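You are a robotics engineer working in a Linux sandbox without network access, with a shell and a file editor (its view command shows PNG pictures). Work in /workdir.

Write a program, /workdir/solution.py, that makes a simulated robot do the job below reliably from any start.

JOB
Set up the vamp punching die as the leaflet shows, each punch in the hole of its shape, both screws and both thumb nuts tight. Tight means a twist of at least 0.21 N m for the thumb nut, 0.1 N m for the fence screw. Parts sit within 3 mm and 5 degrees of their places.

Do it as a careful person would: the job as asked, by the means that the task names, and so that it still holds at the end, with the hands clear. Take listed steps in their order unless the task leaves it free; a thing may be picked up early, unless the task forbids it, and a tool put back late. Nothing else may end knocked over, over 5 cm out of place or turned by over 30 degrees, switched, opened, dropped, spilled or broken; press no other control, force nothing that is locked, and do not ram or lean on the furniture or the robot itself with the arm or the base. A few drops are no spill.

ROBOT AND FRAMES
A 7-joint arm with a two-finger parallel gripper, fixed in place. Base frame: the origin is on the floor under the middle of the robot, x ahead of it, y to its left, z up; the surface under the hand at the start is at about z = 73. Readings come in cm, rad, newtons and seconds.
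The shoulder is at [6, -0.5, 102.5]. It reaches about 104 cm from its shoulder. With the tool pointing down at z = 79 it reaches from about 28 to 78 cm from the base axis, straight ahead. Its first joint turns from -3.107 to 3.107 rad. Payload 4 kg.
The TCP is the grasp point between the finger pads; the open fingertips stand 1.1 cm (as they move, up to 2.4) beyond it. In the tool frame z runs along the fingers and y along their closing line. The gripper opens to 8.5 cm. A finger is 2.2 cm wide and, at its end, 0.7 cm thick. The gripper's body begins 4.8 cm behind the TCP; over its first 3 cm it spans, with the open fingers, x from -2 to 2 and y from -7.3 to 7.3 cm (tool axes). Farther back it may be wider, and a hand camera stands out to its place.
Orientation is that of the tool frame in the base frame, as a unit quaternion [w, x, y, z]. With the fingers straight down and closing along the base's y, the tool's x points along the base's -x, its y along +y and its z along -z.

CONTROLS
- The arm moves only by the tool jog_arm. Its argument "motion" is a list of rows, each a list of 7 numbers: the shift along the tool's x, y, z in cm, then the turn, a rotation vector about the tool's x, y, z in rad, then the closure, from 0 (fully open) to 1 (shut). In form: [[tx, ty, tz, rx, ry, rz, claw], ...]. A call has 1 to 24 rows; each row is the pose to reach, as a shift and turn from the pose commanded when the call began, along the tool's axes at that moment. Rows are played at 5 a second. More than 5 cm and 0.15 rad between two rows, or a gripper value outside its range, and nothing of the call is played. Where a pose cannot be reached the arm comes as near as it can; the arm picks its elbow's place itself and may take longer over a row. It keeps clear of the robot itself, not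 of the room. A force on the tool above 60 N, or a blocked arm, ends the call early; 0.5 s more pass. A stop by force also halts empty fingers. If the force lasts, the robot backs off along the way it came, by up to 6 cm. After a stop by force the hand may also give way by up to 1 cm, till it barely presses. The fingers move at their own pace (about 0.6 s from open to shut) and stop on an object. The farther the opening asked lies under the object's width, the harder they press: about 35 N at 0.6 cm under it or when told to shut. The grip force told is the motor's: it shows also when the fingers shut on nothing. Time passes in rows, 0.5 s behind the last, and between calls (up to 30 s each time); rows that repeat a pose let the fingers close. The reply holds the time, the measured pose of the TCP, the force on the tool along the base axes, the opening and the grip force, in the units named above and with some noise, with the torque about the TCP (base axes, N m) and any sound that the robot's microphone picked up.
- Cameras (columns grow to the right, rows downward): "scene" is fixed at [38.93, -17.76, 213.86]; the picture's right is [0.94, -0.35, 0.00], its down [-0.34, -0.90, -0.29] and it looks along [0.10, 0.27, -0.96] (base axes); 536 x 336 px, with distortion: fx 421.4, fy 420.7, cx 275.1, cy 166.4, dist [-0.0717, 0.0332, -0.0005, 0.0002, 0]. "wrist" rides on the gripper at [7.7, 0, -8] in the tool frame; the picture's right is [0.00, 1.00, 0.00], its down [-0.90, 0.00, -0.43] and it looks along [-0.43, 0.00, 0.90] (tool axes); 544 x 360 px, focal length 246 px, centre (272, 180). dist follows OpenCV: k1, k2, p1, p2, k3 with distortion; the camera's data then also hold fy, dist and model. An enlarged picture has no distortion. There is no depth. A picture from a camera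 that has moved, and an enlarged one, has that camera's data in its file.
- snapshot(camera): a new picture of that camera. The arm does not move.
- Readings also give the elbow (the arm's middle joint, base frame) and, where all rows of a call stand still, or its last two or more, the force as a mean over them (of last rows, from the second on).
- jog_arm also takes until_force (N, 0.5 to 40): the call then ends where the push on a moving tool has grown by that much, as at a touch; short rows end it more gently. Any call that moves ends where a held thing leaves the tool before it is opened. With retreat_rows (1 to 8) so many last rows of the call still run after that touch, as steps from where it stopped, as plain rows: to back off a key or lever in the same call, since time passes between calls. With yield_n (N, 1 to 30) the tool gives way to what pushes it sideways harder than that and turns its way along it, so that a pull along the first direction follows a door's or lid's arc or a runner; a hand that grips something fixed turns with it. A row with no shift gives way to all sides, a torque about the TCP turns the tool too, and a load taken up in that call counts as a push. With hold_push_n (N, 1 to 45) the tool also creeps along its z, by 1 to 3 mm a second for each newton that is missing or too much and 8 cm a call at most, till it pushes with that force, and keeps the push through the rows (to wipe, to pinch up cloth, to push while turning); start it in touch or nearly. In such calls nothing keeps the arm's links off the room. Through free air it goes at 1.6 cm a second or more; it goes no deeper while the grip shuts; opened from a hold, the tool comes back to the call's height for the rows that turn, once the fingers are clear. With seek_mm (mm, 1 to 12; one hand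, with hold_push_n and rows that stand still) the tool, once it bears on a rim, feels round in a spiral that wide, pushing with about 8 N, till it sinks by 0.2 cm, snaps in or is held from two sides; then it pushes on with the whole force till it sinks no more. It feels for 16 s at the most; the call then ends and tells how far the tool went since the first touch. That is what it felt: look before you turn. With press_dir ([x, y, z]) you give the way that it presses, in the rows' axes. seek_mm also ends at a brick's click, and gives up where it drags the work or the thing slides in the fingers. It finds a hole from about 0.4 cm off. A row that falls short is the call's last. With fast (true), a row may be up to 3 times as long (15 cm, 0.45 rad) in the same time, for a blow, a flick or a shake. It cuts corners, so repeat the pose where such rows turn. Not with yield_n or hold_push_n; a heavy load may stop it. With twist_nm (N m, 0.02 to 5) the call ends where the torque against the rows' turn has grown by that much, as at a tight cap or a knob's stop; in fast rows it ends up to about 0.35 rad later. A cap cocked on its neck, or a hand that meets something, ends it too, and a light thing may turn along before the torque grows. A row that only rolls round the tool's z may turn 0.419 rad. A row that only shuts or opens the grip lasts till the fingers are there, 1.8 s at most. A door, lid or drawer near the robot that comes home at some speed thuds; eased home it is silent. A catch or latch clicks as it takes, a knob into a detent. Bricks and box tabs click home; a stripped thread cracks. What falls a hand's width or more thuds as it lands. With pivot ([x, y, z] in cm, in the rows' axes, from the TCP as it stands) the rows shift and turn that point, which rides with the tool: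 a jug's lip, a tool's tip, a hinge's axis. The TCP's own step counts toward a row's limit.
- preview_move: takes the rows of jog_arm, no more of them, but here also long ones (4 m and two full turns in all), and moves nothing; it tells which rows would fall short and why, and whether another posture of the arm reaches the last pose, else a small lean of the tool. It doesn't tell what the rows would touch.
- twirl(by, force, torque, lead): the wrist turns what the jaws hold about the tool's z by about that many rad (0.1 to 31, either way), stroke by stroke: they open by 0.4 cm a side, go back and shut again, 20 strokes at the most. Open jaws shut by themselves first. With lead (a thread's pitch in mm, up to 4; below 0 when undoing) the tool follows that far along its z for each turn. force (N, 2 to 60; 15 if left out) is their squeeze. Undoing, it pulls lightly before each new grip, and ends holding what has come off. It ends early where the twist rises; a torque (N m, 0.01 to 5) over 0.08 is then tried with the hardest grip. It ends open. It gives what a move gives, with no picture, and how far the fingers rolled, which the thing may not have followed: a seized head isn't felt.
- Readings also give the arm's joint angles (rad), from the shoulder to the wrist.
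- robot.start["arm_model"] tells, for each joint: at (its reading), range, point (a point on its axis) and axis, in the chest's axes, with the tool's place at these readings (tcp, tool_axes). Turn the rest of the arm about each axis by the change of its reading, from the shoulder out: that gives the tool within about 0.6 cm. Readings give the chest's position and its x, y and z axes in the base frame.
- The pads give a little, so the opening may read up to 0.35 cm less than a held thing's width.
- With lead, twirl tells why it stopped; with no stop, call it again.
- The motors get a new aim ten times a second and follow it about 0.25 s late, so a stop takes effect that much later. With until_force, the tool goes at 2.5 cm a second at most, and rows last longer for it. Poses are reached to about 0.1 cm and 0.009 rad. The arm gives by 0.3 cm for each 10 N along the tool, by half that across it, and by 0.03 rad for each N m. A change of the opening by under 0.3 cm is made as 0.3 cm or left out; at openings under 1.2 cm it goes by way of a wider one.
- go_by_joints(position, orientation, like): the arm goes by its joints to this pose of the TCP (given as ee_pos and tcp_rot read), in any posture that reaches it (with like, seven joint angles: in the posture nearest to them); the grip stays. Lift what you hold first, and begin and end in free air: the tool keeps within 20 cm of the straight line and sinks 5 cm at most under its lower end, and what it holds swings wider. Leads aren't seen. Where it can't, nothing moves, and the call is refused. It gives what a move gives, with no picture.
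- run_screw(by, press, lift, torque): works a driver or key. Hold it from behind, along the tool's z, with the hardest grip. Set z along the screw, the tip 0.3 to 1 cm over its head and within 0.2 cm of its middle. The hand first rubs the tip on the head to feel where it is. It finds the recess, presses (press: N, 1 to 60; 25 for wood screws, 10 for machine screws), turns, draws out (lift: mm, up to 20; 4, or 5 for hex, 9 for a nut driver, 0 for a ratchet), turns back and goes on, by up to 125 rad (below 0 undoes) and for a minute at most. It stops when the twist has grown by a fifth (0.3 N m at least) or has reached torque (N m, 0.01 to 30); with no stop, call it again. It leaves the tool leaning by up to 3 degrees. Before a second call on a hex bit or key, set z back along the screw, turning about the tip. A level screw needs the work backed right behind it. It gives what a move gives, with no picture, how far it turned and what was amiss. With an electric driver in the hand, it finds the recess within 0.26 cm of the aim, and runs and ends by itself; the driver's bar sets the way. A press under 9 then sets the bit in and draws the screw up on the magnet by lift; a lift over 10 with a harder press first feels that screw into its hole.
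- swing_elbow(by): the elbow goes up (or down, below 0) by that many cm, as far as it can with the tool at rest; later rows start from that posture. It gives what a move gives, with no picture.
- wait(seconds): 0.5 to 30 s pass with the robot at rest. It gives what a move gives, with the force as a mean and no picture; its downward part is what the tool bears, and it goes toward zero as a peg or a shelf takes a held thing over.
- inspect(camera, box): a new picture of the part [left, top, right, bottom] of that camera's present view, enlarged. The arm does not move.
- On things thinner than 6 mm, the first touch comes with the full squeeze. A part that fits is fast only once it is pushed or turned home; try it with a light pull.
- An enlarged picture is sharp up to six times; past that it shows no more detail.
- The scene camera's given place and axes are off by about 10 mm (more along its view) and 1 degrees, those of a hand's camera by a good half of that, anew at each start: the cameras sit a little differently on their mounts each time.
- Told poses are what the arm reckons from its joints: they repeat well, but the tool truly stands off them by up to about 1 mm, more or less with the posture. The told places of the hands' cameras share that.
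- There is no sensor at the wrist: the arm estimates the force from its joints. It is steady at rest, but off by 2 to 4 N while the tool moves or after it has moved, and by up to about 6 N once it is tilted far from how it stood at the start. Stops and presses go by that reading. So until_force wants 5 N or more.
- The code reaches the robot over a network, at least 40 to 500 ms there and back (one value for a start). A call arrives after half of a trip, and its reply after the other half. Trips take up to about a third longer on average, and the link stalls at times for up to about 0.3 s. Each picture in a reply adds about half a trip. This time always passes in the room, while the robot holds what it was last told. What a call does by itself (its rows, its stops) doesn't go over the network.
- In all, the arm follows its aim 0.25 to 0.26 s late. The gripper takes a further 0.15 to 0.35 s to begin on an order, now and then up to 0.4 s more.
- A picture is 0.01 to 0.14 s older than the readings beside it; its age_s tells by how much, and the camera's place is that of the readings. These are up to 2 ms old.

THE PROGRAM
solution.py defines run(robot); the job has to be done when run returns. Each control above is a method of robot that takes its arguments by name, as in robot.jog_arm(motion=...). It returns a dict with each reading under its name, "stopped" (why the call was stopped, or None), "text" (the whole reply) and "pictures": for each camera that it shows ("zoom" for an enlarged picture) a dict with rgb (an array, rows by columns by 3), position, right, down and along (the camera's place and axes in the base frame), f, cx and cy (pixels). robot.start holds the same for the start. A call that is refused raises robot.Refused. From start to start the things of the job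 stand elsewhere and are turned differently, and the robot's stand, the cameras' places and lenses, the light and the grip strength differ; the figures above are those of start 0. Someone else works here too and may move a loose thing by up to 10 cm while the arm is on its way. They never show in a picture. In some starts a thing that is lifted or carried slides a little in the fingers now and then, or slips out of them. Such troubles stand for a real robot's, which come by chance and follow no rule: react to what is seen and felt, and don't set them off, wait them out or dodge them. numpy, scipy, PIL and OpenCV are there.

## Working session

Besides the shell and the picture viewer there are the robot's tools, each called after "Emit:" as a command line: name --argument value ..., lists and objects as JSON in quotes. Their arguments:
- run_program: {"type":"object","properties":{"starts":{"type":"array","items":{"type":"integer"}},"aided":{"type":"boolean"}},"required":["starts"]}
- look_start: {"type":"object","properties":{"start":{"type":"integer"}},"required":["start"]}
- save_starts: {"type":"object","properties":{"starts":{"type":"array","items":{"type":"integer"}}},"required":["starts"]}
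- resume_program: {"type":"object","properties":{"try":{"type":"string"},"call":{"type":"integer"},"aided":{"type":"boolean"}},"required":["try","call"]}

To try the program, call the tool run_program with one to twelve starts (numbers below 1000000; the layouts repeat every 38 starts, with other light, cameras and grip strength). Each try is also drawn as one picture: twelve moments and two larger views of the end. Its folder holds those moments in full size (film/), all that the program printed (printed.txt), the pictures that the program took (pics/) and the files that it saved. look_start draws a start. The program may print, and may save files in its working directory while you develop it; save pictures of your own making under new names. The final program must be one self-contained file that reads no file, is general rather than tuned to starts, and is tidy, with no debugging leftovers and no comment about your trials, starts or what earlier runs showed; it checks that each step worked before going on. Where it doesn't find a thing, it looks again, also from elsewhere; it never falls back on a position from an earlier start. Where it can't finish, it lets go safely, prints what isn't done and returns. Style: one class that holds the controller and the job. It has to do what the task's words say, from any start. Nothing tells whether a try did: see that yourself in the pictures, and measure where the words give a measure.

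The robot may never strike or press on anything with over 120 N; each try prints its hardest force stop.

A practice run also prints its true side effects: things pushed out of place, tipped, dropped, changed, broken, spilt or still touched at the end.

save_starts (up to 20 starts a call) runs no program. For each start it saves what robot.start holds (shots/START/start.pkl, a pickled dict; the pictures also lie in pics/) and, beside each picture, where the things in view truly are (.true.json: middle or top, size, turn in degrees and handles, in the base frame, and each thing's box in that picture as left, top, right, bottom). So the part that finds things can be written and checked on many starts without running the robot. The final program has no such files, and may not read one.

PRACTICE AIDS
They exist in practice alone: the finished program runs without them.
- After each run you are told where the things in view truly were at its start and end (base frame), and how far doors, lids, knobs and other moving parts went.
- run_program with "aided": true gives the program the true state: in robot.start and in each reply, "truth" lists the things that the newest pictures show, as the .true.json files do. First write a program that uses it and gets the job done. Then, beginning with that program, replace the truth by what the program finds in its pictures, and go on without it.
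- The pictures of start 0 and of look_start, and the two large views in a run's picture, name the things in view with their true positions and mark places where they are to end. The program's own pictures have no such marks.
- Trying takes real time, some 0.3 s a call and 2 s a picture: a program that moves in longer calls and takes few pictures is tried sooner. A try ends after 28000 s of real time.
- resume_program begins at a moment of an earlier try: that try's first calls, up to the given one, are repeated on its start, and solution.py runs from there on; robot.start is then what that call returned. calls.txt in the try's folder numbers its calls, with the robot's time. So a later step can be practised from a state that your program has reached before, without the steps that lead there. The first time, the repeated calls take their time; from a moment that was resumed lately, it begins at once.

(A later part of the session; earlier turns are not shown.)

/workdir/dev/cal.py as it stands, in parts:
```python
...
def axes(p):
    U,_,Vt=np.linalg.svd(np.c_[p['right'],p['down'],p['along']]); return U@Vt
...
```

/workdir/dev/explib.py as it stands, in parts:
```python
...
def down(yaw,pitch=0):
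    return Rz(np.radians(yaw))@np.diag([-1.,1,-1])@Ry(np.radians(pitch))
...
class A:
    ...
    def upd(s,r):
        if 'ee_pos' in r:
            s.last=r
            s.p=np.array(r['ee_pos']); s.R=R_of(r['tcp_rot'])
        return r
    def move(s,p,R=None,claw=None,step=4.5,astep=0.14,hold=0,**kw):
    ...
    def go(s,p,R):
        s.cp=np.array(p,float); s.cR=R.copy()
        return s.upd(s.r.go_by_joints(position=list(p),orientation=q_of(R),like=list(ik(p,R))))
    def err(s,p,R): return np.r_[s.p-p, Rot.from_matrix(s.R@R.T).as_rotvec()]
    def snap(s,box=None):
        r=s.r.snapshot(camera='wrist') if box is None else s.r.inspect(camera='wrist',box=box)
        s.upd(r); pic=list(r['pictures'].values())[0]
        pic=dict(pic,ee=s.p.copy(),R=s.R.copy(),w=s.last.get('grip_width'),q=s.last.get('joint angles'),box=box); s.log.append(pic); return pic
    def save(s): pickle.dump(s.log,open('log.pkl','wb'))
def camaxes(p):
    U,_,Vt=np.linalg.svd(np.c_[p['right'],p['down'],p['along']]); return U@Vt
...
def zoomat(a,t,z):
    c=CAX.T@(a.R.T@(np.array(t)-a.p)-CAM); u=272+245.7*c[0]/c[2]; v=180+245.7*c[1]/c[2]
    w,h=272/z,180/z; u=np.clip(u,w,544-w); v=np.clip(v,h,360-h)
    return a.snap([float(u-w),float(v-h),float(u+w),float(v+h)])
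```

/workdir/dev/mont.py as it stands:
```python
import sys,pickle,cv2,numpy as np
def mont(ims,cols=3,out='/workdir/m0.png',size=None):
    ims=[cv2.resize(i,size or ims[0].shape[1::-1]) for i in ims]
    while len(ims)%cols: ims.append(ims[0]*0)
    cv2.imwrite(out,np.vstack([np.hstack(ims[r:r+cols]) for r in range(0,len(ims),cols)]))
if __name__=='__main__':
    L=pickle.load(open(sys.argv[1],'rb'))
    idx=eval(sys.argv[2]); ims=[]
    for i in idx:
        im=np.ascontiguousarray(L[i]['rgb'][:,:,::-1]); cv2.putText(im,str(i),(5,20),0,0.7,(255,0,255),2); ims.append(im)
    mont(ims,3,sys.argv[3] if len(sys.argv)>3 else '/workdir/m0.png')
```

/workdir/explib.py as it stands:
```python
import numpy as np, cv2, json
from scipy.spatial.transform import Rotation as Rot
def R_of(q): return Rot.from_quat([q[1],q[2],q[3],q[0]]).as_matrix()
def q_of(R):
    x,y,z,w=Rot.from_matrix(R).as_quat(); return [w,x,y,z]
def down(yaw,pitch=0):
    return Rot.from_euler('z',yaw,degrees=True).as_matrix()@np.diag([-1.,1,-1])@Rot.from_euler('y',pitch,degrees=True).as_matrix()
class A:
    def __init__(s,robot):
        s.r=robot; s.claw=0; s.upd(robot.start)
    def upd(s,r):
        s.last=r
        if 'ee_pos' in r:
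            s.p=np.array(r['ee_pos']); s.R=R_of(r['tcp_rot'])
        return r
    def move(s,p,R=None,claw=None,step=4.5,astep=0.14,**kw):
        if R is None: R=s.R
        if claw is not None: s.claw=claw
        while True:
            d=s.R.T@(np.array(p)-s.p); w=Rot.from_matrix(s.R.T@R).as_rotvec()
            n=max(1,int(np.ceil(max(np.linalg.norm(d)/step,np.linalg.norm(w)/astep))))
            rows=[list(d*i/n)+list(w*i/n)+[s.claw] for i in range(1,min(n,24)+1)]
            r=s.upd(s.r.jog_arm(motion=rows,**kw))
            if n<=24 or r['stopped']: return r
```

View /workdir/m0.png

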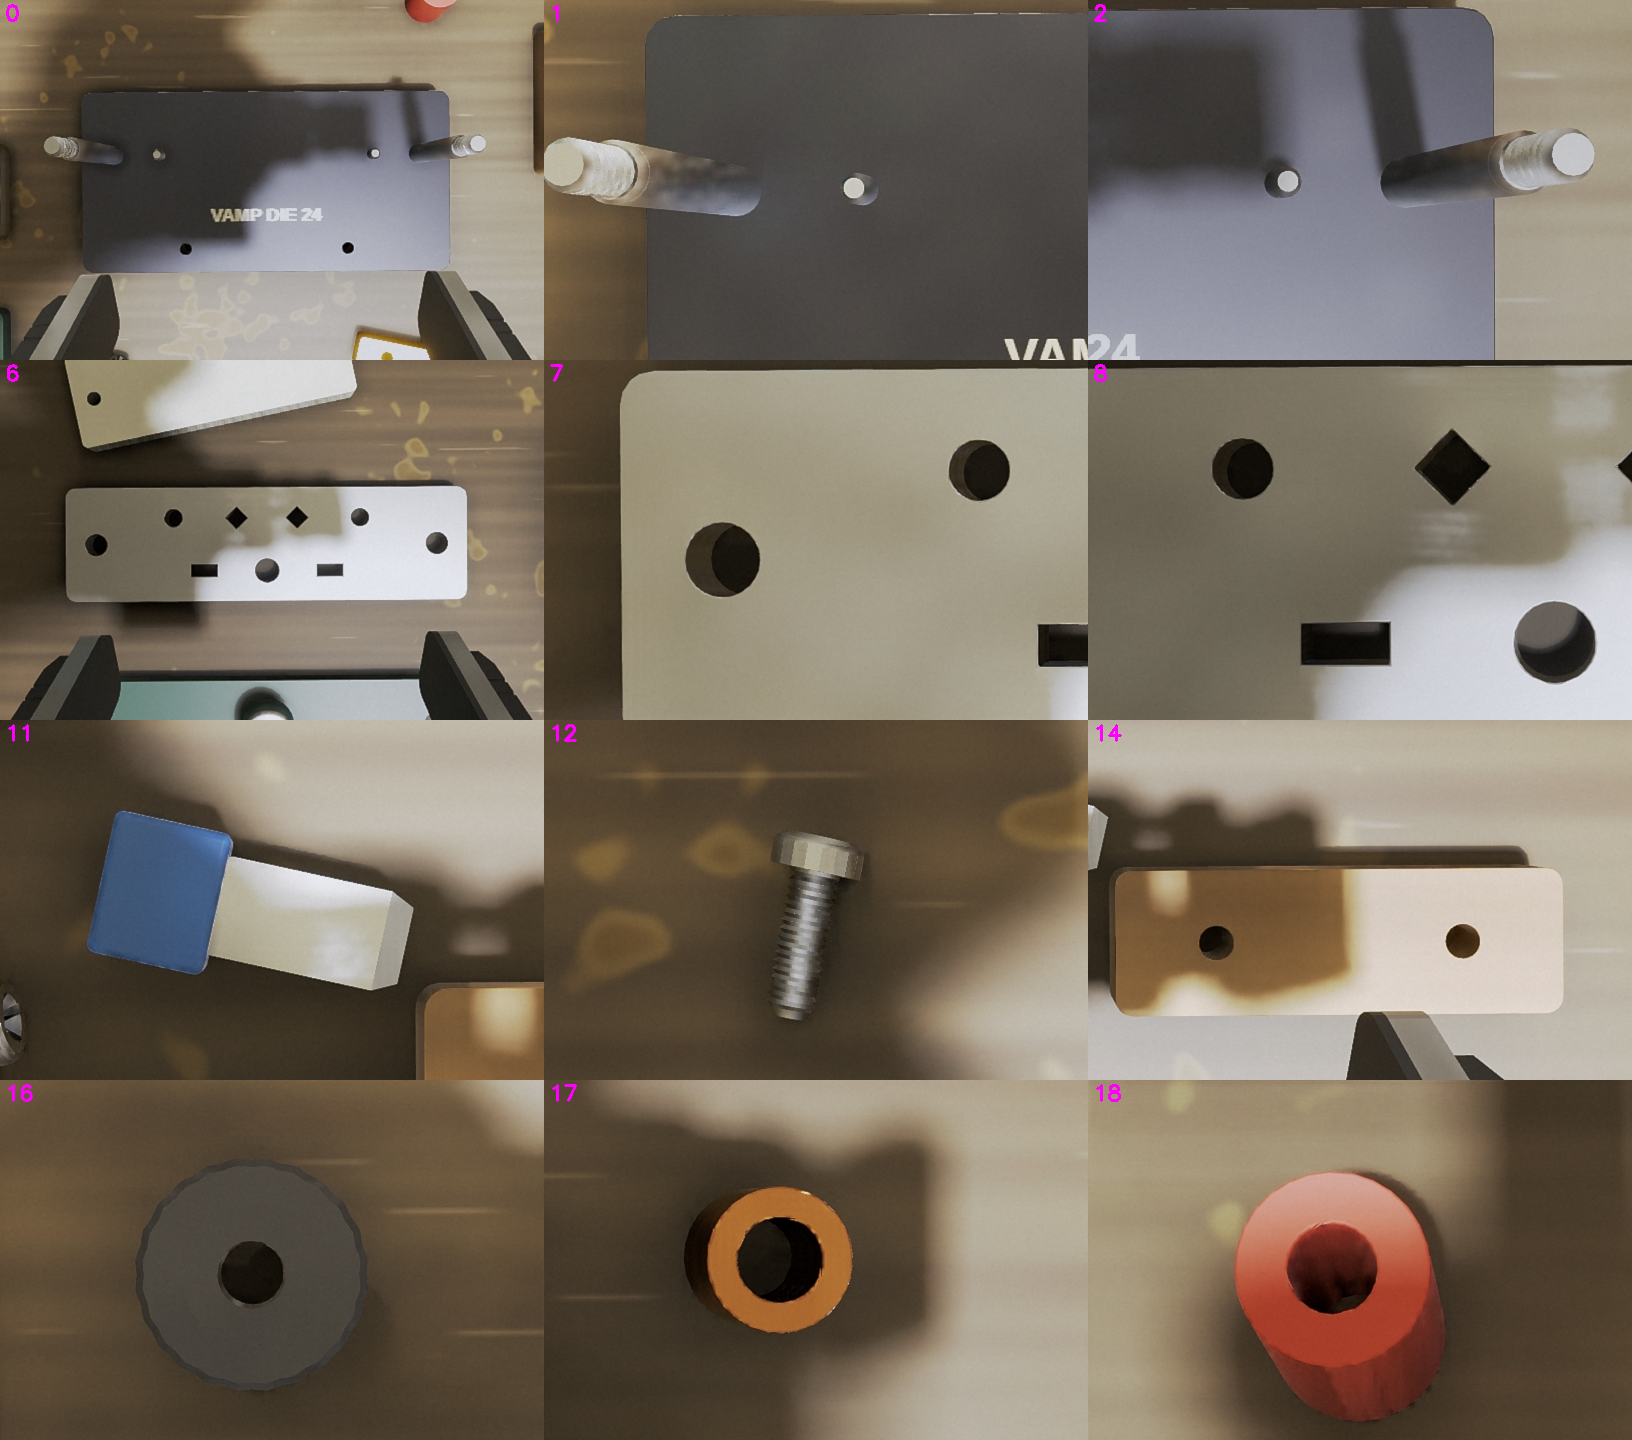

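View /workdir/m1.png

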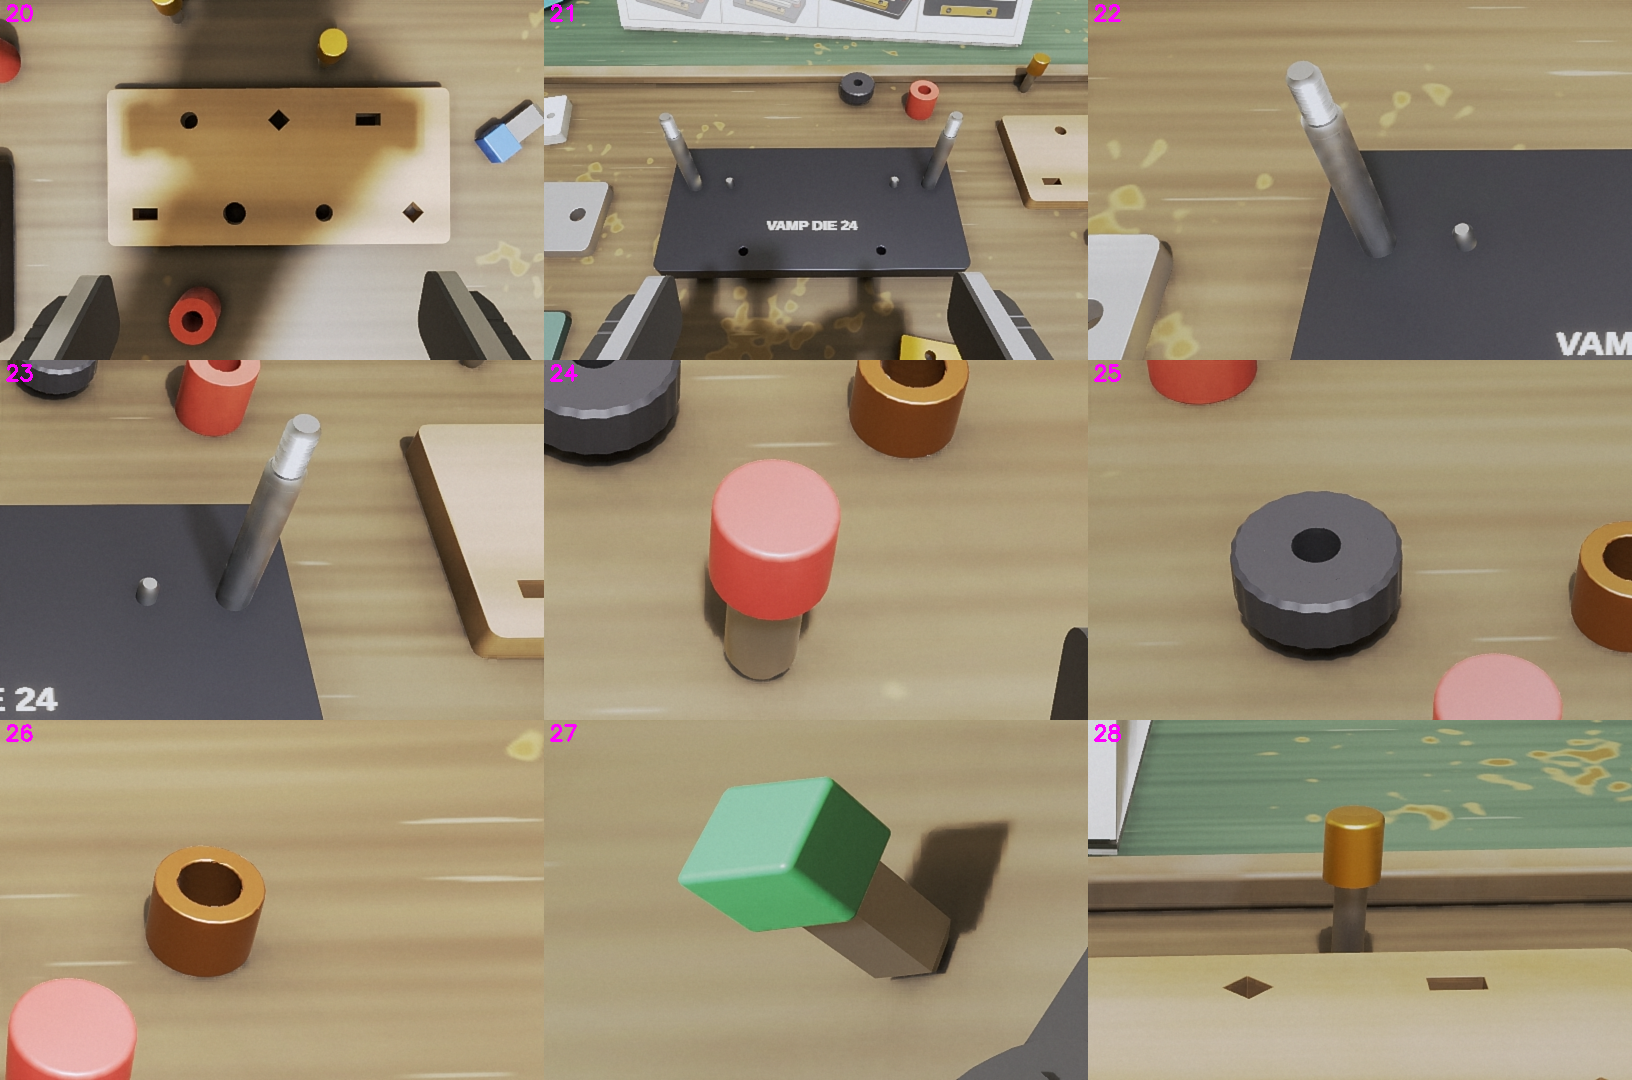

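```bash
cd /workdir
cat > dev/meas.py <<'EOF'
import pickle,numpy as np
from scipy.spatial.transform import Rotation as Rot
from scipy.optimize import least_squares
from cal import axes
L=pickle.load(open('/workdir/runs/009_start0/log.pkl','rb'))
X=np.array([0.04,-0.23,-0.7,-0.002,0.007,0.0095])
def ray(i,u,v,x=X):
    p=L[i];A=axes(p); d=np.array([(u%544-p['cx'])/p['f'],(v%360-p['cy'])/p['f'],1])
    return p['position']+A@x[:3],A@Rot.from_rotvec(x[3:6]).as_matrix()@d
def pl(i,u,v,z,x=X):
    o,d=ray(i,u,v,x); return o+d*(z-o[2])/d[2]
def tri(*obs):
    A=np.zeros((3,3));b=np.zeros(3)
    for i,u,v in obs:
        o,d=ray(i,u,v); d/=np.linalg.norm(d); P=np.eye(3)-np.outer(d,d); A+=P;b+=P@o
    return np.linalg.solve(A,b)
U=np.array([[1,-1,0],[1,1,0],[0,0,2**.5]])/2**.5
B=lambda p:U@(p-[56.2,28.6,73.9])
if __name__=='__main__':
    print('guide',(pl(6,96.3,545,74.9)+pl(6,437,543,74.9))/2,np.linalg.norm(pl(6,96.3,545,74.9)-pl(6,437,543,74.9)))
    print('tapped',B(tri((0,186,249),(21,743,251))),B(tri((0,348,248),(21,881,251))))
    print('dowel top',B(tri((1,853.5,188),(22,1462,230))),B(tri((2,1288,181.5),(23,149.5,584))))
    print('post top',B(tri((1,561,161),(22,1301,74))),B(tri((2,1573,153),(23,306,427))))
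    print('nut top',tri((16,252,1273),(25,1316,545)),'bush',tri((17,780,1260),(26,209,885)))
    print('rack slot',tri((20,368,119.5),(28,1457,984)),'rack dia',tri((20,279,120),(28,1248,987)))
    print('screw',pl(12,818,856,74.45),pl(12,790,1018,74.2))
    for u,v in [(189,120),(279,120),(368,119.5),(145,214),(234.5,213),(324,213),(413,212.5),(108,88),(450,244)]: print(B(pl(20,u,v,76.1)))
    for u,v in [(1216,942),(1463,941),(1116,868),(1563,1013)]: print(B(pl(14,u,v,75.5)))
EOF
cd dev; python3 meas.py; cd ..;  python3 dev/mont.py runs/009_start0/log.pkl "[3,5,10,13,15,19]"
```

```text
guide [38.1772 46.0223 74.9   ] 16.710501297441787
tapped [-4.5286 -3.5809  1.6593] [ 4.4197 -3.6051  1.5738]
dowel top [-5.9117  1.5802  2.3004] [5.7903 1.5718 2.3118]
post top [-8.4805  1.6285  8.5144] [8.3485 1.591  8.537 ]
nut top [65.0893  4.8636 75.5131] bush [68.7183  0.7695 75.3133]
rack slot [82.2319 12.5789 75.0988] rack dia [78.8547 15.9566 75.1239]
screw [42.7254 27.4216 74.45  ] [41.0904 26.3447 74.2   ]
[20.3102  6.9761  2.2   ]
[24.9121  6.948   2.2   ]
[29.4726  6.9457  2.2   ]
[18.0288  2.1857  2.2   ]
[22.6025  2.204   2.2   ]
[27.1852  2.171   2.2   ]
[31.752   2.1638  2.2   ]
[16.1887  8.6354  2.2   ]
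[33.6433  0.5338  2.2   ]
[ -2.4088 -16.8174   1.6   ]
[  1.8125 -16.8328   1.6   ]
[ -4.106  -15.5434   1.6   ]
[  3.5175 -18.0762   1.6   ]
```

View /workdir/m0.png

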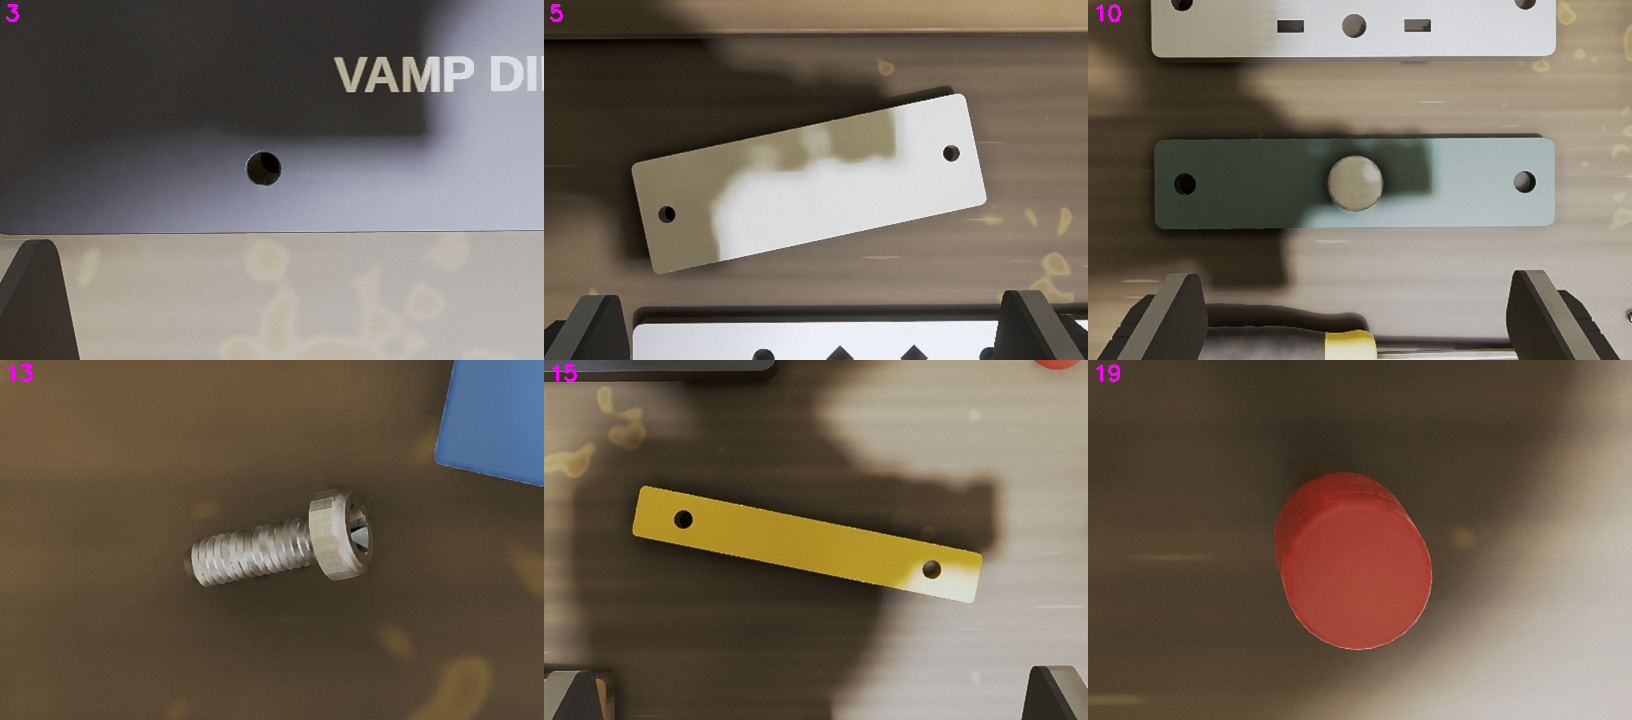

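```bash
cd /workdir/dev; python3 - <<'EOF'
from meas import *
a,b=pl(15,683,519,74.9),pl(15,931,569,74.9); print('fence',(a+b)/2,np.degrees(np.arctan2(*(b-a)[1::-1])),np.linalg.norm(b-a))
print('screw2',pl(13,338,535,74.45),pl(13,190,566,74.2))
a,b=pl(5,667,214,74.9),pl(5,951,153,74.9); print('pad',(a+b)/2,np.degrees(np.arctan2(*(b-a)[1::-1])),np.linalg.norm(b-a))
a,b=pl(10,1185,184,74.6),pl(10,1524.5,182,74.6); print('strike',(a+b)/2,np.degrees(np.arctan2(*(b-a)[1::-1])),np.linalg.norm(b-a))
EOF
cd ..; cat >> dev/explib.py <<'EOF'
def tip(w):
    y=3.76-(8.5-w)/2
    return 1.1+np.sqrt(5.71**2-y*y)-4.30
def claw(w): return float(np.clip(1-w/8.5,0,1))
def grip(a,w):
    a.claw=claw(w); r=a.upd(a.r.jog_arm(motion=[[0]*6+[a.claw]])); return r['grip_width'],r['finger_force']
def show(a,tag):
    r=a.last; print(tag,r['time_s'],a.p,r['force'],r['grip_width'],r['finger_force'],r['stopped'])
Uu=np.array([1,-1,0])/2**.5; Vv=np.array([1,1,0])/2**.5; Z=np.array([0,0,1.])
def die(x,y,z): return np.array([56.2,28.6,73.9])+x*Uu+y*Vv+z*Z
EOF
cat dev/explib.py > solution.py; cat >> solution.py <<'EOF'
def run(robot):
    a=A(robot)
    R=down(225)
    a.go([48,20,95.],R)
    p=die(0,-10,0)
    for w in (0,1.3,3,5.6,8.5):
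        grip(a,w); a.move(p+Z*(tip(w)+0.5),R,hold=3)
        r=a.move(p+Z*(tip(w)-0.8),R,step=0.1,until_force=6)
        show(a,'touch %.1f %.2f'%(w,a.p[2]-73.9-tip(w)))
        a.upd(robot.wait(seconds=1)); show(a,' wait')
        if w==0: print(r['text'])
        a.move(a.p+Z*1,R,hold=3); print(' up',a.err(a.cp,a.cR))
    a.save()
EOF
```

```text
fence [56.3457 13.0234 74.9   ] -56.80004174576376 8.929152579773787
screw2 [38.3294 23.79   74.45  ] [36.7443 24.8281 74.2   ]
pad [42.1967 53.8811 74.9   ] -33.257471257669295 11.671016040740058
strike [31.8105 39.6588 74.6   ] -45.08759280081498 16.76334105488035
```

Emit:
run_program --starts '[0]'

```text
start 0: the program ran to its end; ended at 47 s after 26 calls; force stops 0; side effects: none; picture: runs/010_start0/film.png
truly, at the start (base frame, cm): nylon pad middle [42.2, 53.8, 74.4], turned 147.0 degrees; brass fence middle [56.4, 12.9, 74.4], turned 123.0 degrees; guide plate middle [38.2, 46.0, 74.4], turned -45.0 degrees; strike plate middle [31.8, 39.6, 75.1], turned -45.0 degrees; round punch middle [83.1, 16.5, 75.7], turned -89.0 degrees; round punch middle [79.1, 24.0, 75.7], turned -36.0 degrees; diamond punch middle [87.0, 1.0, 75.7], turned 150.0 degrees; diamond punch middle [51.2, 7.1, 75.7], turned -129.0 degrees; slot punch middle [41.5, 22.4, 74.5], turned -148.0 degrees; slot punch middle [87.6, 6.3, 74.5], turned -98.0 degrees; large punch middle [63.2, -0.6, 75.7], turned 4.0 degrees; rubber spring middle [70.3, 29.4, 75.1], turned 19.0 degrees; bronze bush middle [47.4, 2.4, 73.9], turned 140.0 degrees; rubber spring middle [68.3, 11.7, 75.1], turned 59.0 degrees; bronze bush middle [68.7, 0.7, 74.6], turned -70.0 degrees; thumb nut middle [67.8, 34.5, 74.7], turned 22.0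 degrees
truly, at the end (base frame, cm): nylon pad middle [42.2, 53.8, 74.4], turned 147.0 degrees; brass fence middle [56.4, 12.9, 74.4], turned 123.0 degrees; guide plate middle [38.2, 46.0, 74.4], turned -45.0 degrees; strike plate middle [31.8, 39.6, 75.1], turned -45.0 degrees; diamond punch middle [87.0, 1.0, 75.7], turned 150.0 degrees; slot punch middle [41.5, 22.4, 74.5], turned -148.0 degrees; slot punch middle [87.6, 6.3, 74.5], turned -98.0 degrees; large punch middle [63.2, -0.6, 75.7], turned 4.0 degrees; rubber spring middle [70.3, 29.4, 75.1], turned 19.0 degrees; bronze bush middle [47.4, 2.4, 73.9], turned 140.0 degrees; rubber spring middle [68.3, 11.7, 75.1], turned 59.0 degrees; bronze bush middle [68.7, 0.7, 74.6], turned -70.0 degrees; thumb nut middle [67.8, 34.5, 74.7], turned 22.0 degrees; fence screw middle [42.0, 26.9, 74.3], turned -89.0 degrees; thumb nut middle [65.1, 4.8, 74.7], turned 30.0 degrees; die job board middle [53.4, 25.8, 74.0], turned -45.0 degrees
touch 0.0 -0.09 13.1 [49.11 21.53 76.3 ] [-0.4, -0.1, 2.1] 0.0 28.3 stopped in row 10: the force on the tool changed by as much as was asked; the commanded pose now lies on the row's line, as far along as the tool got
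 wait 14.7 [49.13 21.54 76.3 ] [0.0, -0.1, 1.8] 0.0 28.4 None
time_s: 13.1
ee_pos: [49.11, 21.53, 76.3]
tcp_rot: [-0.001, 0.925, 0.381, 0.0]
force: [-0.4, -0.1, 2.1]
moment: [0.08, -0.16, -0.03]
grip_width: 0.0
finger_force: 28.3
joint angles: [0.445, 0.777, -0.023, 1.728, 0.024, 0.637, 0.302]
elbow: [32.8, 12.2, 132.48]
joints allow a turn about the tool's z of: [4.363, -3.665]
chest position: [0.01, 0.01, 102.48]
chest axes: [[1.0, 0.0, 0.0], [0.0, 1.0, 0.0], [0.0, 0.0, 1.0]]
stopped in row 10: the force on the tool changed by as much as was asked; the commanded pose now lies on the row's line, as far along as the tool got
 up [-0.03   0.    -0.03   0.003 -0.001  0.007]
touch 1.3 -0.07 21.0 [49.13 21.54 76.34] [-0.6, 0.9, 2.6] 1.28 0.0 stopped in row 9: the force on the tool changed by as much as was asked; the commanded pose now lies on the row's line, as far along as the tool got
 wait 22.6 [49.14 21.54 76.34] [-0.4, 1.0, 2.2] 1.28 0.0 None
 up [ 0.02  -0.07  -0.01  -0.007  0.001 -0.001]
touch 3.0 -0.06 28.7 [49.16 21.47 76.26] [-1.6, -0.7, 2.1] 2.99 0.0 stopped in row 9: the force on the tool changed by as much as was asked; the commanded pose now lies on the row's line, as far along as the tool got
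 wait 30.2 [49.18 21.48 76.26] [-1.2, -0.4, 1.6] 2.99 0.1 None
 up [ 0.05   0.07  -0.02   0.003 -0.001 -0.001]
touch 5.6 -0.03 36.9 [49.16 21.59 75.89] [0.3, 0.7, 1.9] 5.61 0.0 stopped in row 10: the force on the tool changed by as much as was asked; the commanded pose now lies on the row's line, as far along as the tool got
 wait 38.5 [49.19 21.59 75.89] [0.8, 0.8, 1.3] 5.61 0.1 None
 up [-0.06  -0.01  -0.02   0.003 -0.001 -0.001]
touch 8.5 0.38 44.1 [49.09 21.48 75.38] [-0.6, 1.2, 2.3] 8.47 0.6 stopped in row 6: the force on the tool changed by as much as was asked; the commanded pose now lies on the row's line, as far along as the tool got
 wait 45.7 [49.11 21.5  75.42] [0.5, 2.0, 1.3] 8.47 0.5 None
 up [-0.03   0.01   0.01   0.004  0.006  0.005]
```

```bash
cd /workdir; head -5 runs/010_start0/printed.txt
```

```text
touch 0.0 -0.09 13.1 [49.11 21.53 76.3 ] [-0.4, -0.1, 2.1] 0.0 28.3 stopped in row 10: the force on the tool changed by as much as was asked; the commanded pose now lies on the row's line, as far along as the tool got
 wait 14.7 [49.13 21.54 76.3 ] [0.0, -0.1, 1.8] 0.0 28.4 None
time_s: 13.1
ee_pos: [49.11, 21.53, 76.3]
tcp_rot: [-0.001, 0.925, 0.381, 0.0]
```

```bash
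cd /workdir; cat dev/explib.py > solution.py; cat >> solution.py <<'EOF'
def run(robot):
    a=A(robot)
    sc=robot.start['pictures']['scene']; A_=camaxes(sc)
    p=np.array([40,-20,105.])
    to=sc['position']-p; to/=np.linalg.norm(to)
    yaw=np.degrees(np.arctan2(to[1],to[0]))
    for k,(R,w) in enumerate([(down(yaw+90)@Rot.from_euler('x',-24,degrees=True).as_matrix(),8.5),(down(yaw+90)@Rot.from_euler('x',24,degrees=True).as_matrix(),8.5),(down(yaw+180,24),8.5),(down(yaw+180,24),1.5),(down(yaw+180,80),1.5)]):
        try: a.go(p,R)
        except robot.Refused: print('refused',k); continue
        grip(a,w)
        c=A_.T@(p-7*R[:,2]-sc['position']); u=sc['cx']+sc['f']*c[0]/c[2]; v=sc['cy']+sc['f']*c[1]/c[2]
        r=robot.inspect(camera='scene',box=[u-72,v-45,u+72,v+45])
        a.log.append(dict(r['pictures']['zoom'],ee=a.p,R=a.R))
    a.save()
EOF
```

```text
(no output)
```

Emit:
run_program --starts '[16]'

```text
start 16: the program ran to its end; ended at 22 s after 13 calls; force stops 0; side effects: none; picture: runs/011_start16/film.png
truly, at the start (base frame, cm): nylon pad middle [58.5, 2.5, 74.4], turned -90.0 degrees; brass fence middle [37.4, -14.5, 74.4], turned 156.0 degrees; guide plate middle [49.5, 5.5, 74.4], turned -90.0 degrees; strike plate middle [40.5, 5.5, 75.1], turned -90.0 degrees; round punch middle [66.3, -52.4, 74.8], turned 122.0 degrees; round punch middle [62.6, -29.6, 75.7], turned 157.0 degrees; diamond punch middle [32.0, -54.6, 75.7], turned -12.0 degrees; diamond punch middle [61.0, -44.1, 75.7], turned 111.0 degrees; slot punch middle [59.3, -28.9, 74.5], turned -10.0 degrees; slot punch middle [39.4, -58.7, 74.5], turned -139.0 degrees; large punch middle [30.9, -51.2, 75.7], turned 56.0 degrees; rubber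 spring middle [57.5, -34.1, 75.1], turned 159.0 degrees; bronze bush middle [42.6, -44.6, 74.6], turned -146.0 degrees; rubber spring middle [34.8, -32.2, 75.1], turned -86.0 degrees; bronze bush middle [60.5, -56.4, 74.6], turned -92.0 degrees; thumb nut middle [39.4, -32.8, 74.7], turned -25.0 degrees
truly, at the end (base frame, cm): nylon pad middle [58.5, 2.5, 74.4], turned -90.0 degrees; brass fence middle [37.4, -14.5, 74.4], turned 156.0 degrees; guide plate middle [49.5, 5.5, 74.4], turned -90.0 degrees; strike plate middle [40.5, 5.5, 75.1], turned -90.0 degrees; round punch middle [66.3, -52.4, 74.8], turned 122.0 degrees; round punch middle [62.6, -29.6, 75.7], turned 157.0 degrees; diamond punch middle [61.0, -44.1, 75.7], turned 111.0 degrees; slot punch middle [59.3, -28.9, 74.5], turned -10.0 degrees; slot punch middle [39.4, -58.7, 74.5], turned -139.0 degrees; large punch middle [30.9, -51.2, 75.7], turned 56.0 degrees; rubber spring middle [57.5, -34.1, 75.1], turned 159.0 degrees; bronze bush middle [42.6, -44.6, 74.6], turned -146.0 degrees; rubber spring middle [34.8, -32.2, 75.1], turned -86.0 degrees; bronze bush middle [60.5, -56.4, 74.6], turned -92.0 degrees; thumb nut middle [39.4, -32.8, 74.7], turned -25.0 degrees; fence screw middle [34.7, -25.3, 74.3], turned 141.0 degrees
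refused 4
```

```bash
cd /workdir; cat > dev/handpic.py <<'EOF'
import pickle,numpy as np,cv2,sys
sys.path.insert(0,'/workdir/dev')
from mont import mont
from cal import axes
L=pickle.load(open(sys.argv[1],'rb')); ims=[]
for k,p in enumerate(L):
    im=cv2.resize(np.ascontiguousarray(p['rgb'][:,:,::-1]),None,fx=1.5,fy=1.5,interpolation=cv2.INTER_CUBIC); A=axes(p)
    def pr(t):
        c=A.T@(p['ee']+p['R']@np.array(t,float)-p['position']); return (int(1.5*(p['cx']+p['f']*c[0]/c[2])),int(1.5*(p['cy']+p['f']*c[1]/c[2])))
    for i in range(-10,13,2):
        for z in range(-22,3,2):
            cv2.circle(im,pr((i,0,z) if k<2 else (0,i,z)),3 if i==0 or z%10==0 else 1,(0,0,255) if i==0 else (255,0,255),-1)
    cv2.circle(im,pr((7.7,0,-8)),5,(0,255,0),2); ims.append(im)
mont(ims[:4],2)
EOF
python3 dev/handpic.py runs/011_start16/log.pkl
```

```text
(no output)
```

View /workdir/m0.png

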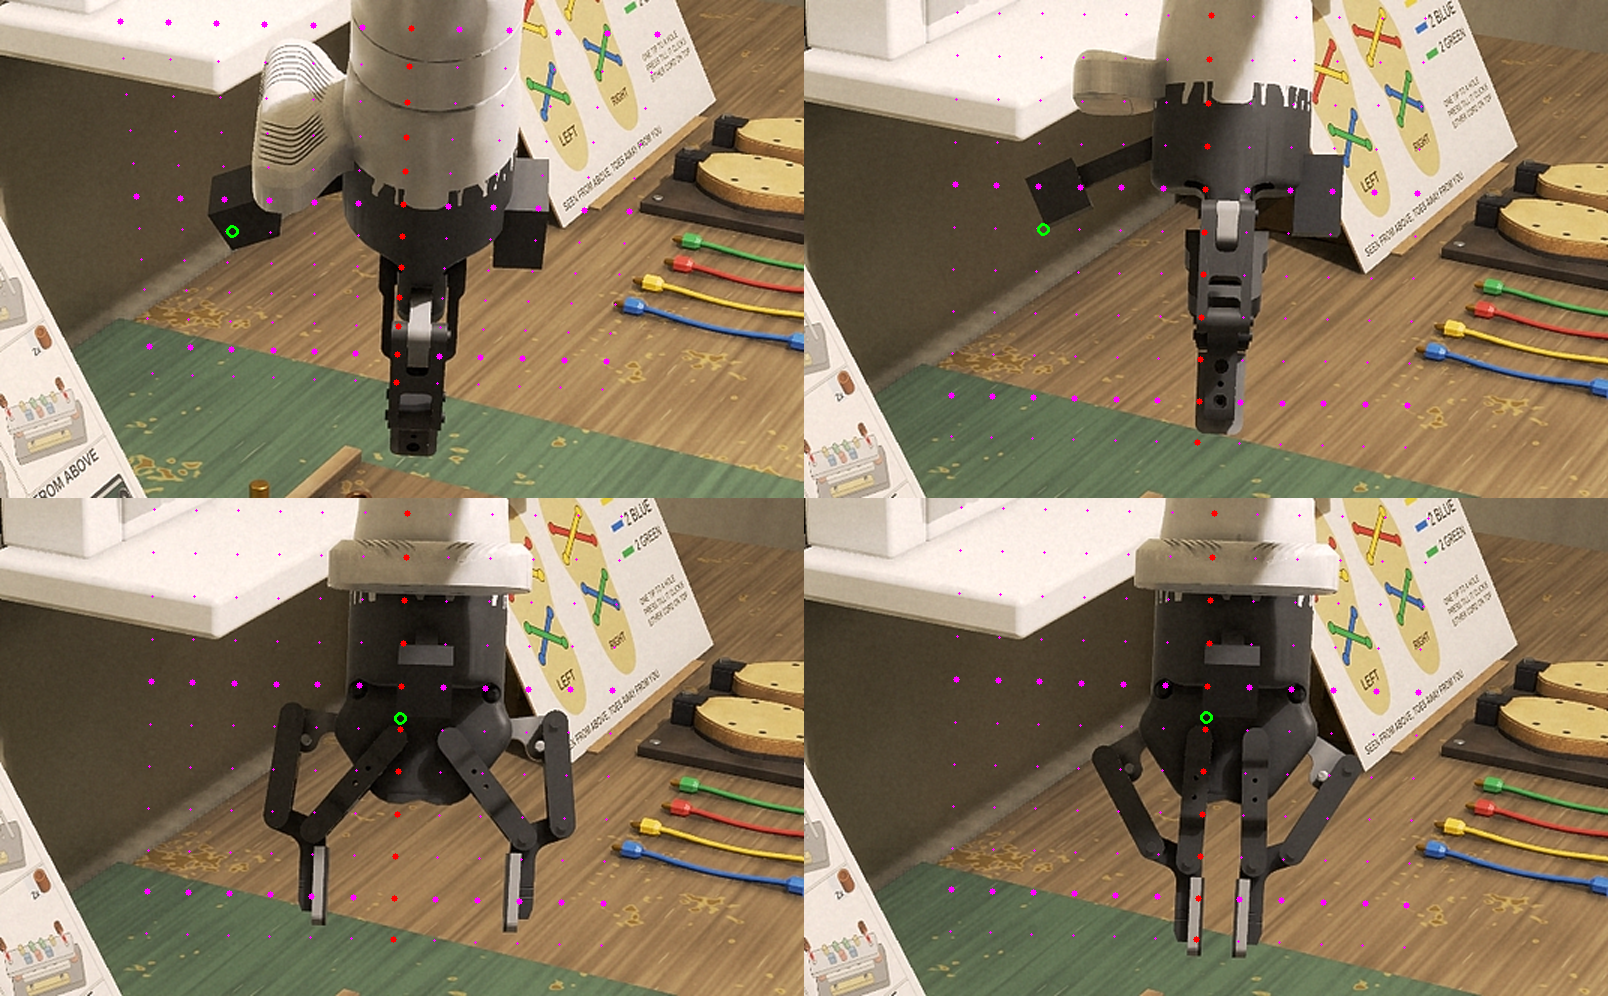

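```bash
cd /workdir
sed -i 's/return 1.1+np.sqrt(5.71\*\*2-y\*y)-4.30/return 1.03+np.sqrt(5.71**2-y*y)-4.30/' dev/explib.py
cat >> dev/explib.py <<'EOF'
def frame(z,x):
    z=z/np.linalg.norm(z); x=x-z*(x@z); x/=np.linalg.norm(x); return np.c_[x,np.cross(z,x),z]
def truth(r,names):
    for t in r.get('truth',[]):
        if t['name'] in names: print('   T',{k:v for k,v in t.items() if k not in('box','size')})
def zt(a,z=3): return zoomat(a,a.p+a.R[:,2]*2.6,z)
def pick_screw(a,head,tp,th=55):
    d=np.array(tp)-head; d[2]=0; d/=np.linalg.norm(d); th=np.radians(th)
    R=frame(d*np.sin(th)-Z*np.cos(th),Z)
    corner=np.array(head)+0.1*d; corner[2]=74.0
    p=corner-R@[-1.1,0,2.44]
    a.go(p+Z*15,R); grip(a,2.2)
    a.move(p+Z*2,R,hold=2); zt(a)
    a.move(p,R,step=0.4,hold=2,until_force=8); show(a,'down')
    print(grip(a,0)); a.move(p+Z*10,R,hold=2); zt(a); show(a,'up')
    ax=d*np.cos(np.radians(10))-Z*np.sin(np.radians(10))
    return R.T@(np.array(head)-p),R.T@ax
def put_screw(a,h,ax,hole):
    R=down(225,-np.degrees(np.arctan2(ax[0],ax[2]))); print(R@ax)
    p=hole-R@(h+2.0*ax)
    a.go(p+Z*12,R); a.move(p+Z*0.4,R,hold=3); zt(a); zt(a,6)
    a.move(p-Z*1.0,R,step=0.15,until_force=7); show(a,'in %.2f'%(a.p-p)[2]); zt(a)
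    grip(a,2.0); a.move(a.cp-R[:,2]*3,R,hold=2); r=a.r.snapshot(camera='wrist'); truth(r,['fence screw','brass fence'])
    zoomat(a,hole,4)
    a.move(a.cp+Z*8,R)
EOF
cat dev/explib.py > solution.py; cat >> solution.py <<'EOF'
def run(robot):
    a=A(robot)
    R=down(270-56.8)
    p=np.array([56.35,13.0,73.9+0.2+tip(1.8)])
    a.go(p+Z*15,R); grip(a,3.2); a.move(p+Z*2,R); a.move(p,R,step=0.5,hold=2)
    print(grip(a,0)); a.move(p+Z*8,R)
    R=down(225); q=die(-0.03,-3.6,1.6+0.2+tip(1.8))
    a.move(q+Z*8,R); a.move(q+Z*0.6,R,hold=3); a.snap()
    a.move(q-Z*0.3,R,step=0.15,until_force=6); show(a,'fence %.2f'%(a.p-q)[2])
    grip(a,3); a.move(q+Z*8,R,hold=2); truth(robot.snapshot(camera='wrist'),['brass fence','die base'])
    zoomat(a,die(-4.5,-3.6,2.6),6); zoomat(a,die(4.5,-3.6,2.6),6)
    h,ax=pick_screw(a,np.array([42.725,27.42,74.45]),np.array([41.09,26.34,74.2]))
    print(h,ax)
    put_screw(a,h,ax,die(-4.53,-3.6,2.6))
    a.save()
EOF
```

```text
(no output)
```

Emit:
run_program --starts '[0]' --aided true

```text
start 0: the program crashed; ended at 21 s after 16 calls; force stops 0; side effects: none; picture: runs/012_start0/film.png
truly, at the start (base frame, cm): nylon pad middle [42.2, 53.8, 74.4], turned 147.0 degrees; brass fence middle [56.4, 12.9, 74.4], turned 123.0 degrees; guide plate middle [38.2, 46.0, 74.4], turned -45.0 degrees; strike plate middle [31.8, 39.6, 75.1], turned -45.0 degrees; round punch middle [83.1, 16.5, 75.7], turned -89.0 degrees; round punch middle [79.1, 24.0, 75.7], turned -36.0 degrees; diamond punch middle [87.0, 1.0, 75.7], turned 150.0 degrees; diamond punch middle [51.2, 7.1, 75.7], turned -129.0 degrees; slot punch middle [41.5, 22.4, 74.5], turned -148.0 degrees; slot punch middle [87.6, 6.3, 74.5], turned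 -98.0 degrees; large punch middle [63.2, -0.6, 75.7], turned 4.0 degrees; rubber spring middle [70.3, 29.4, 75.1], turned 19.0 degrees; bronze bush middle [47.4, 2.4, 73.9], turned 140.0 degrees; rubber spring middle [68.3, 11.7, 75.1], turned 59.0 degrees; bronze bush middle [68.7, 0.7, 74.6], turned -70.0 degrees; thumb nut middle [67.8, 34.5, 74.7], turned 22.0 degrees
truly, at the end (base frame, cm): nylon pad middle [42.2, 53.8, 74.4], turned 147.0 degrees; brass fence middle [54.4, 19.0, 74.4], turned 122.0 degrees; guide plate middle [38.2, 46.0, 74.4], turned -45.0 degrees; strike plate middle [31.8, 39.6, 75.1], turned -45.0 degrees; diamond punch middle [87.0, 1.0, 75.7], turned 150.0 degrees; slot punch middle [41.5, 22.4, 74.5], turned -148.0 degrees; slot punch middle [87.6, 6.3, 74.5], turned -98.0 degrees; large punch middle [63.2, -0.6, 75.7], turned 4.0 degrees; rubber spring middle [70.3, 29.4, 75.1], turned 19.0 degrees; bronze bush middle [47.4, 2.4, 73.9], turned 140.0 degrees; rubber spring middle [68.3, 11.7, 75.1], turned 59.0 degrees; bronze bush middle [68.7, 0.7, 74.6], turned -70.0 degrees; thumb nut middle [67.8, 34.5, 74.7], turned 22.0 degrees; fence screw middle [42.0, 26.9, 74.3], turned -89.0 degrees; thumb nut middle [65.1, 4.8, 74.7], turned 30.0 degrees; fence screw middle [37.6, 24.2, 74.3], turned -155.0 degrees
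(0.0, 28.4)
fence -0.21 18.3 [53.62 26.11 77.92] [0.3, -0.1, 3.3] 0.0 28.6 None
   T {'name': 'brass fence', 'centre': [54.4, 19.0, 74.4], 'yaw': 122.0, 'tilt': 0, 'foot_top_z': [73.9, 74.9]}
Traceback (most recent call last):
  File "solution.py", line 106, in run
    h,ax=pick_screw(a,np.array([42.725,27.42,74.45]),np.array([41.09,26.34,74.2]))
         ~~~~~~~~~~^^^^^^^^^^^^^^^^^^^^^^^^^^^^^^^^^^^^^^^^^^^^^^^^^^^^^^^^^^^^^^^
  File "solution.py", line 81, in pick_screw
    a.go(p+Z*15,R); grip(a,2.2)
    ~~~~^^^^^^^^^^
  File "solution.py", line 43, in go
    return s.upd(s.r.go_by_joints(position=list(p),orientation=q_of(R),like=list(ik(p,R))))
                 ~~~~~~~~~~~~~~~~^^^^^^^^^^^^^^^^^^^^^^^^^^^^^^^^^^^^^^^^^^^^^^^^^^^^^^^^^
Refused: it found no way there; nothing moved
```

```bash
cd /workdir; tail -1 runs/012_start0/calls.txt; python3 dev/mont.py runs/012_start0/log.pkl "range(9)"
```

```text
15 21.3 s inspectTraceback (most recent call last):
  File "/workdir/dev/mont.py", line 7, in <module>
    L=pickle.load(open(sys.argv[1],'rb'))
                  ~~~~^^^^^^^^^^^^^^^^^^
FileNotFoundError: [Errno 2] No such file or directory: 'runs/012_start0/log.pkl'
```

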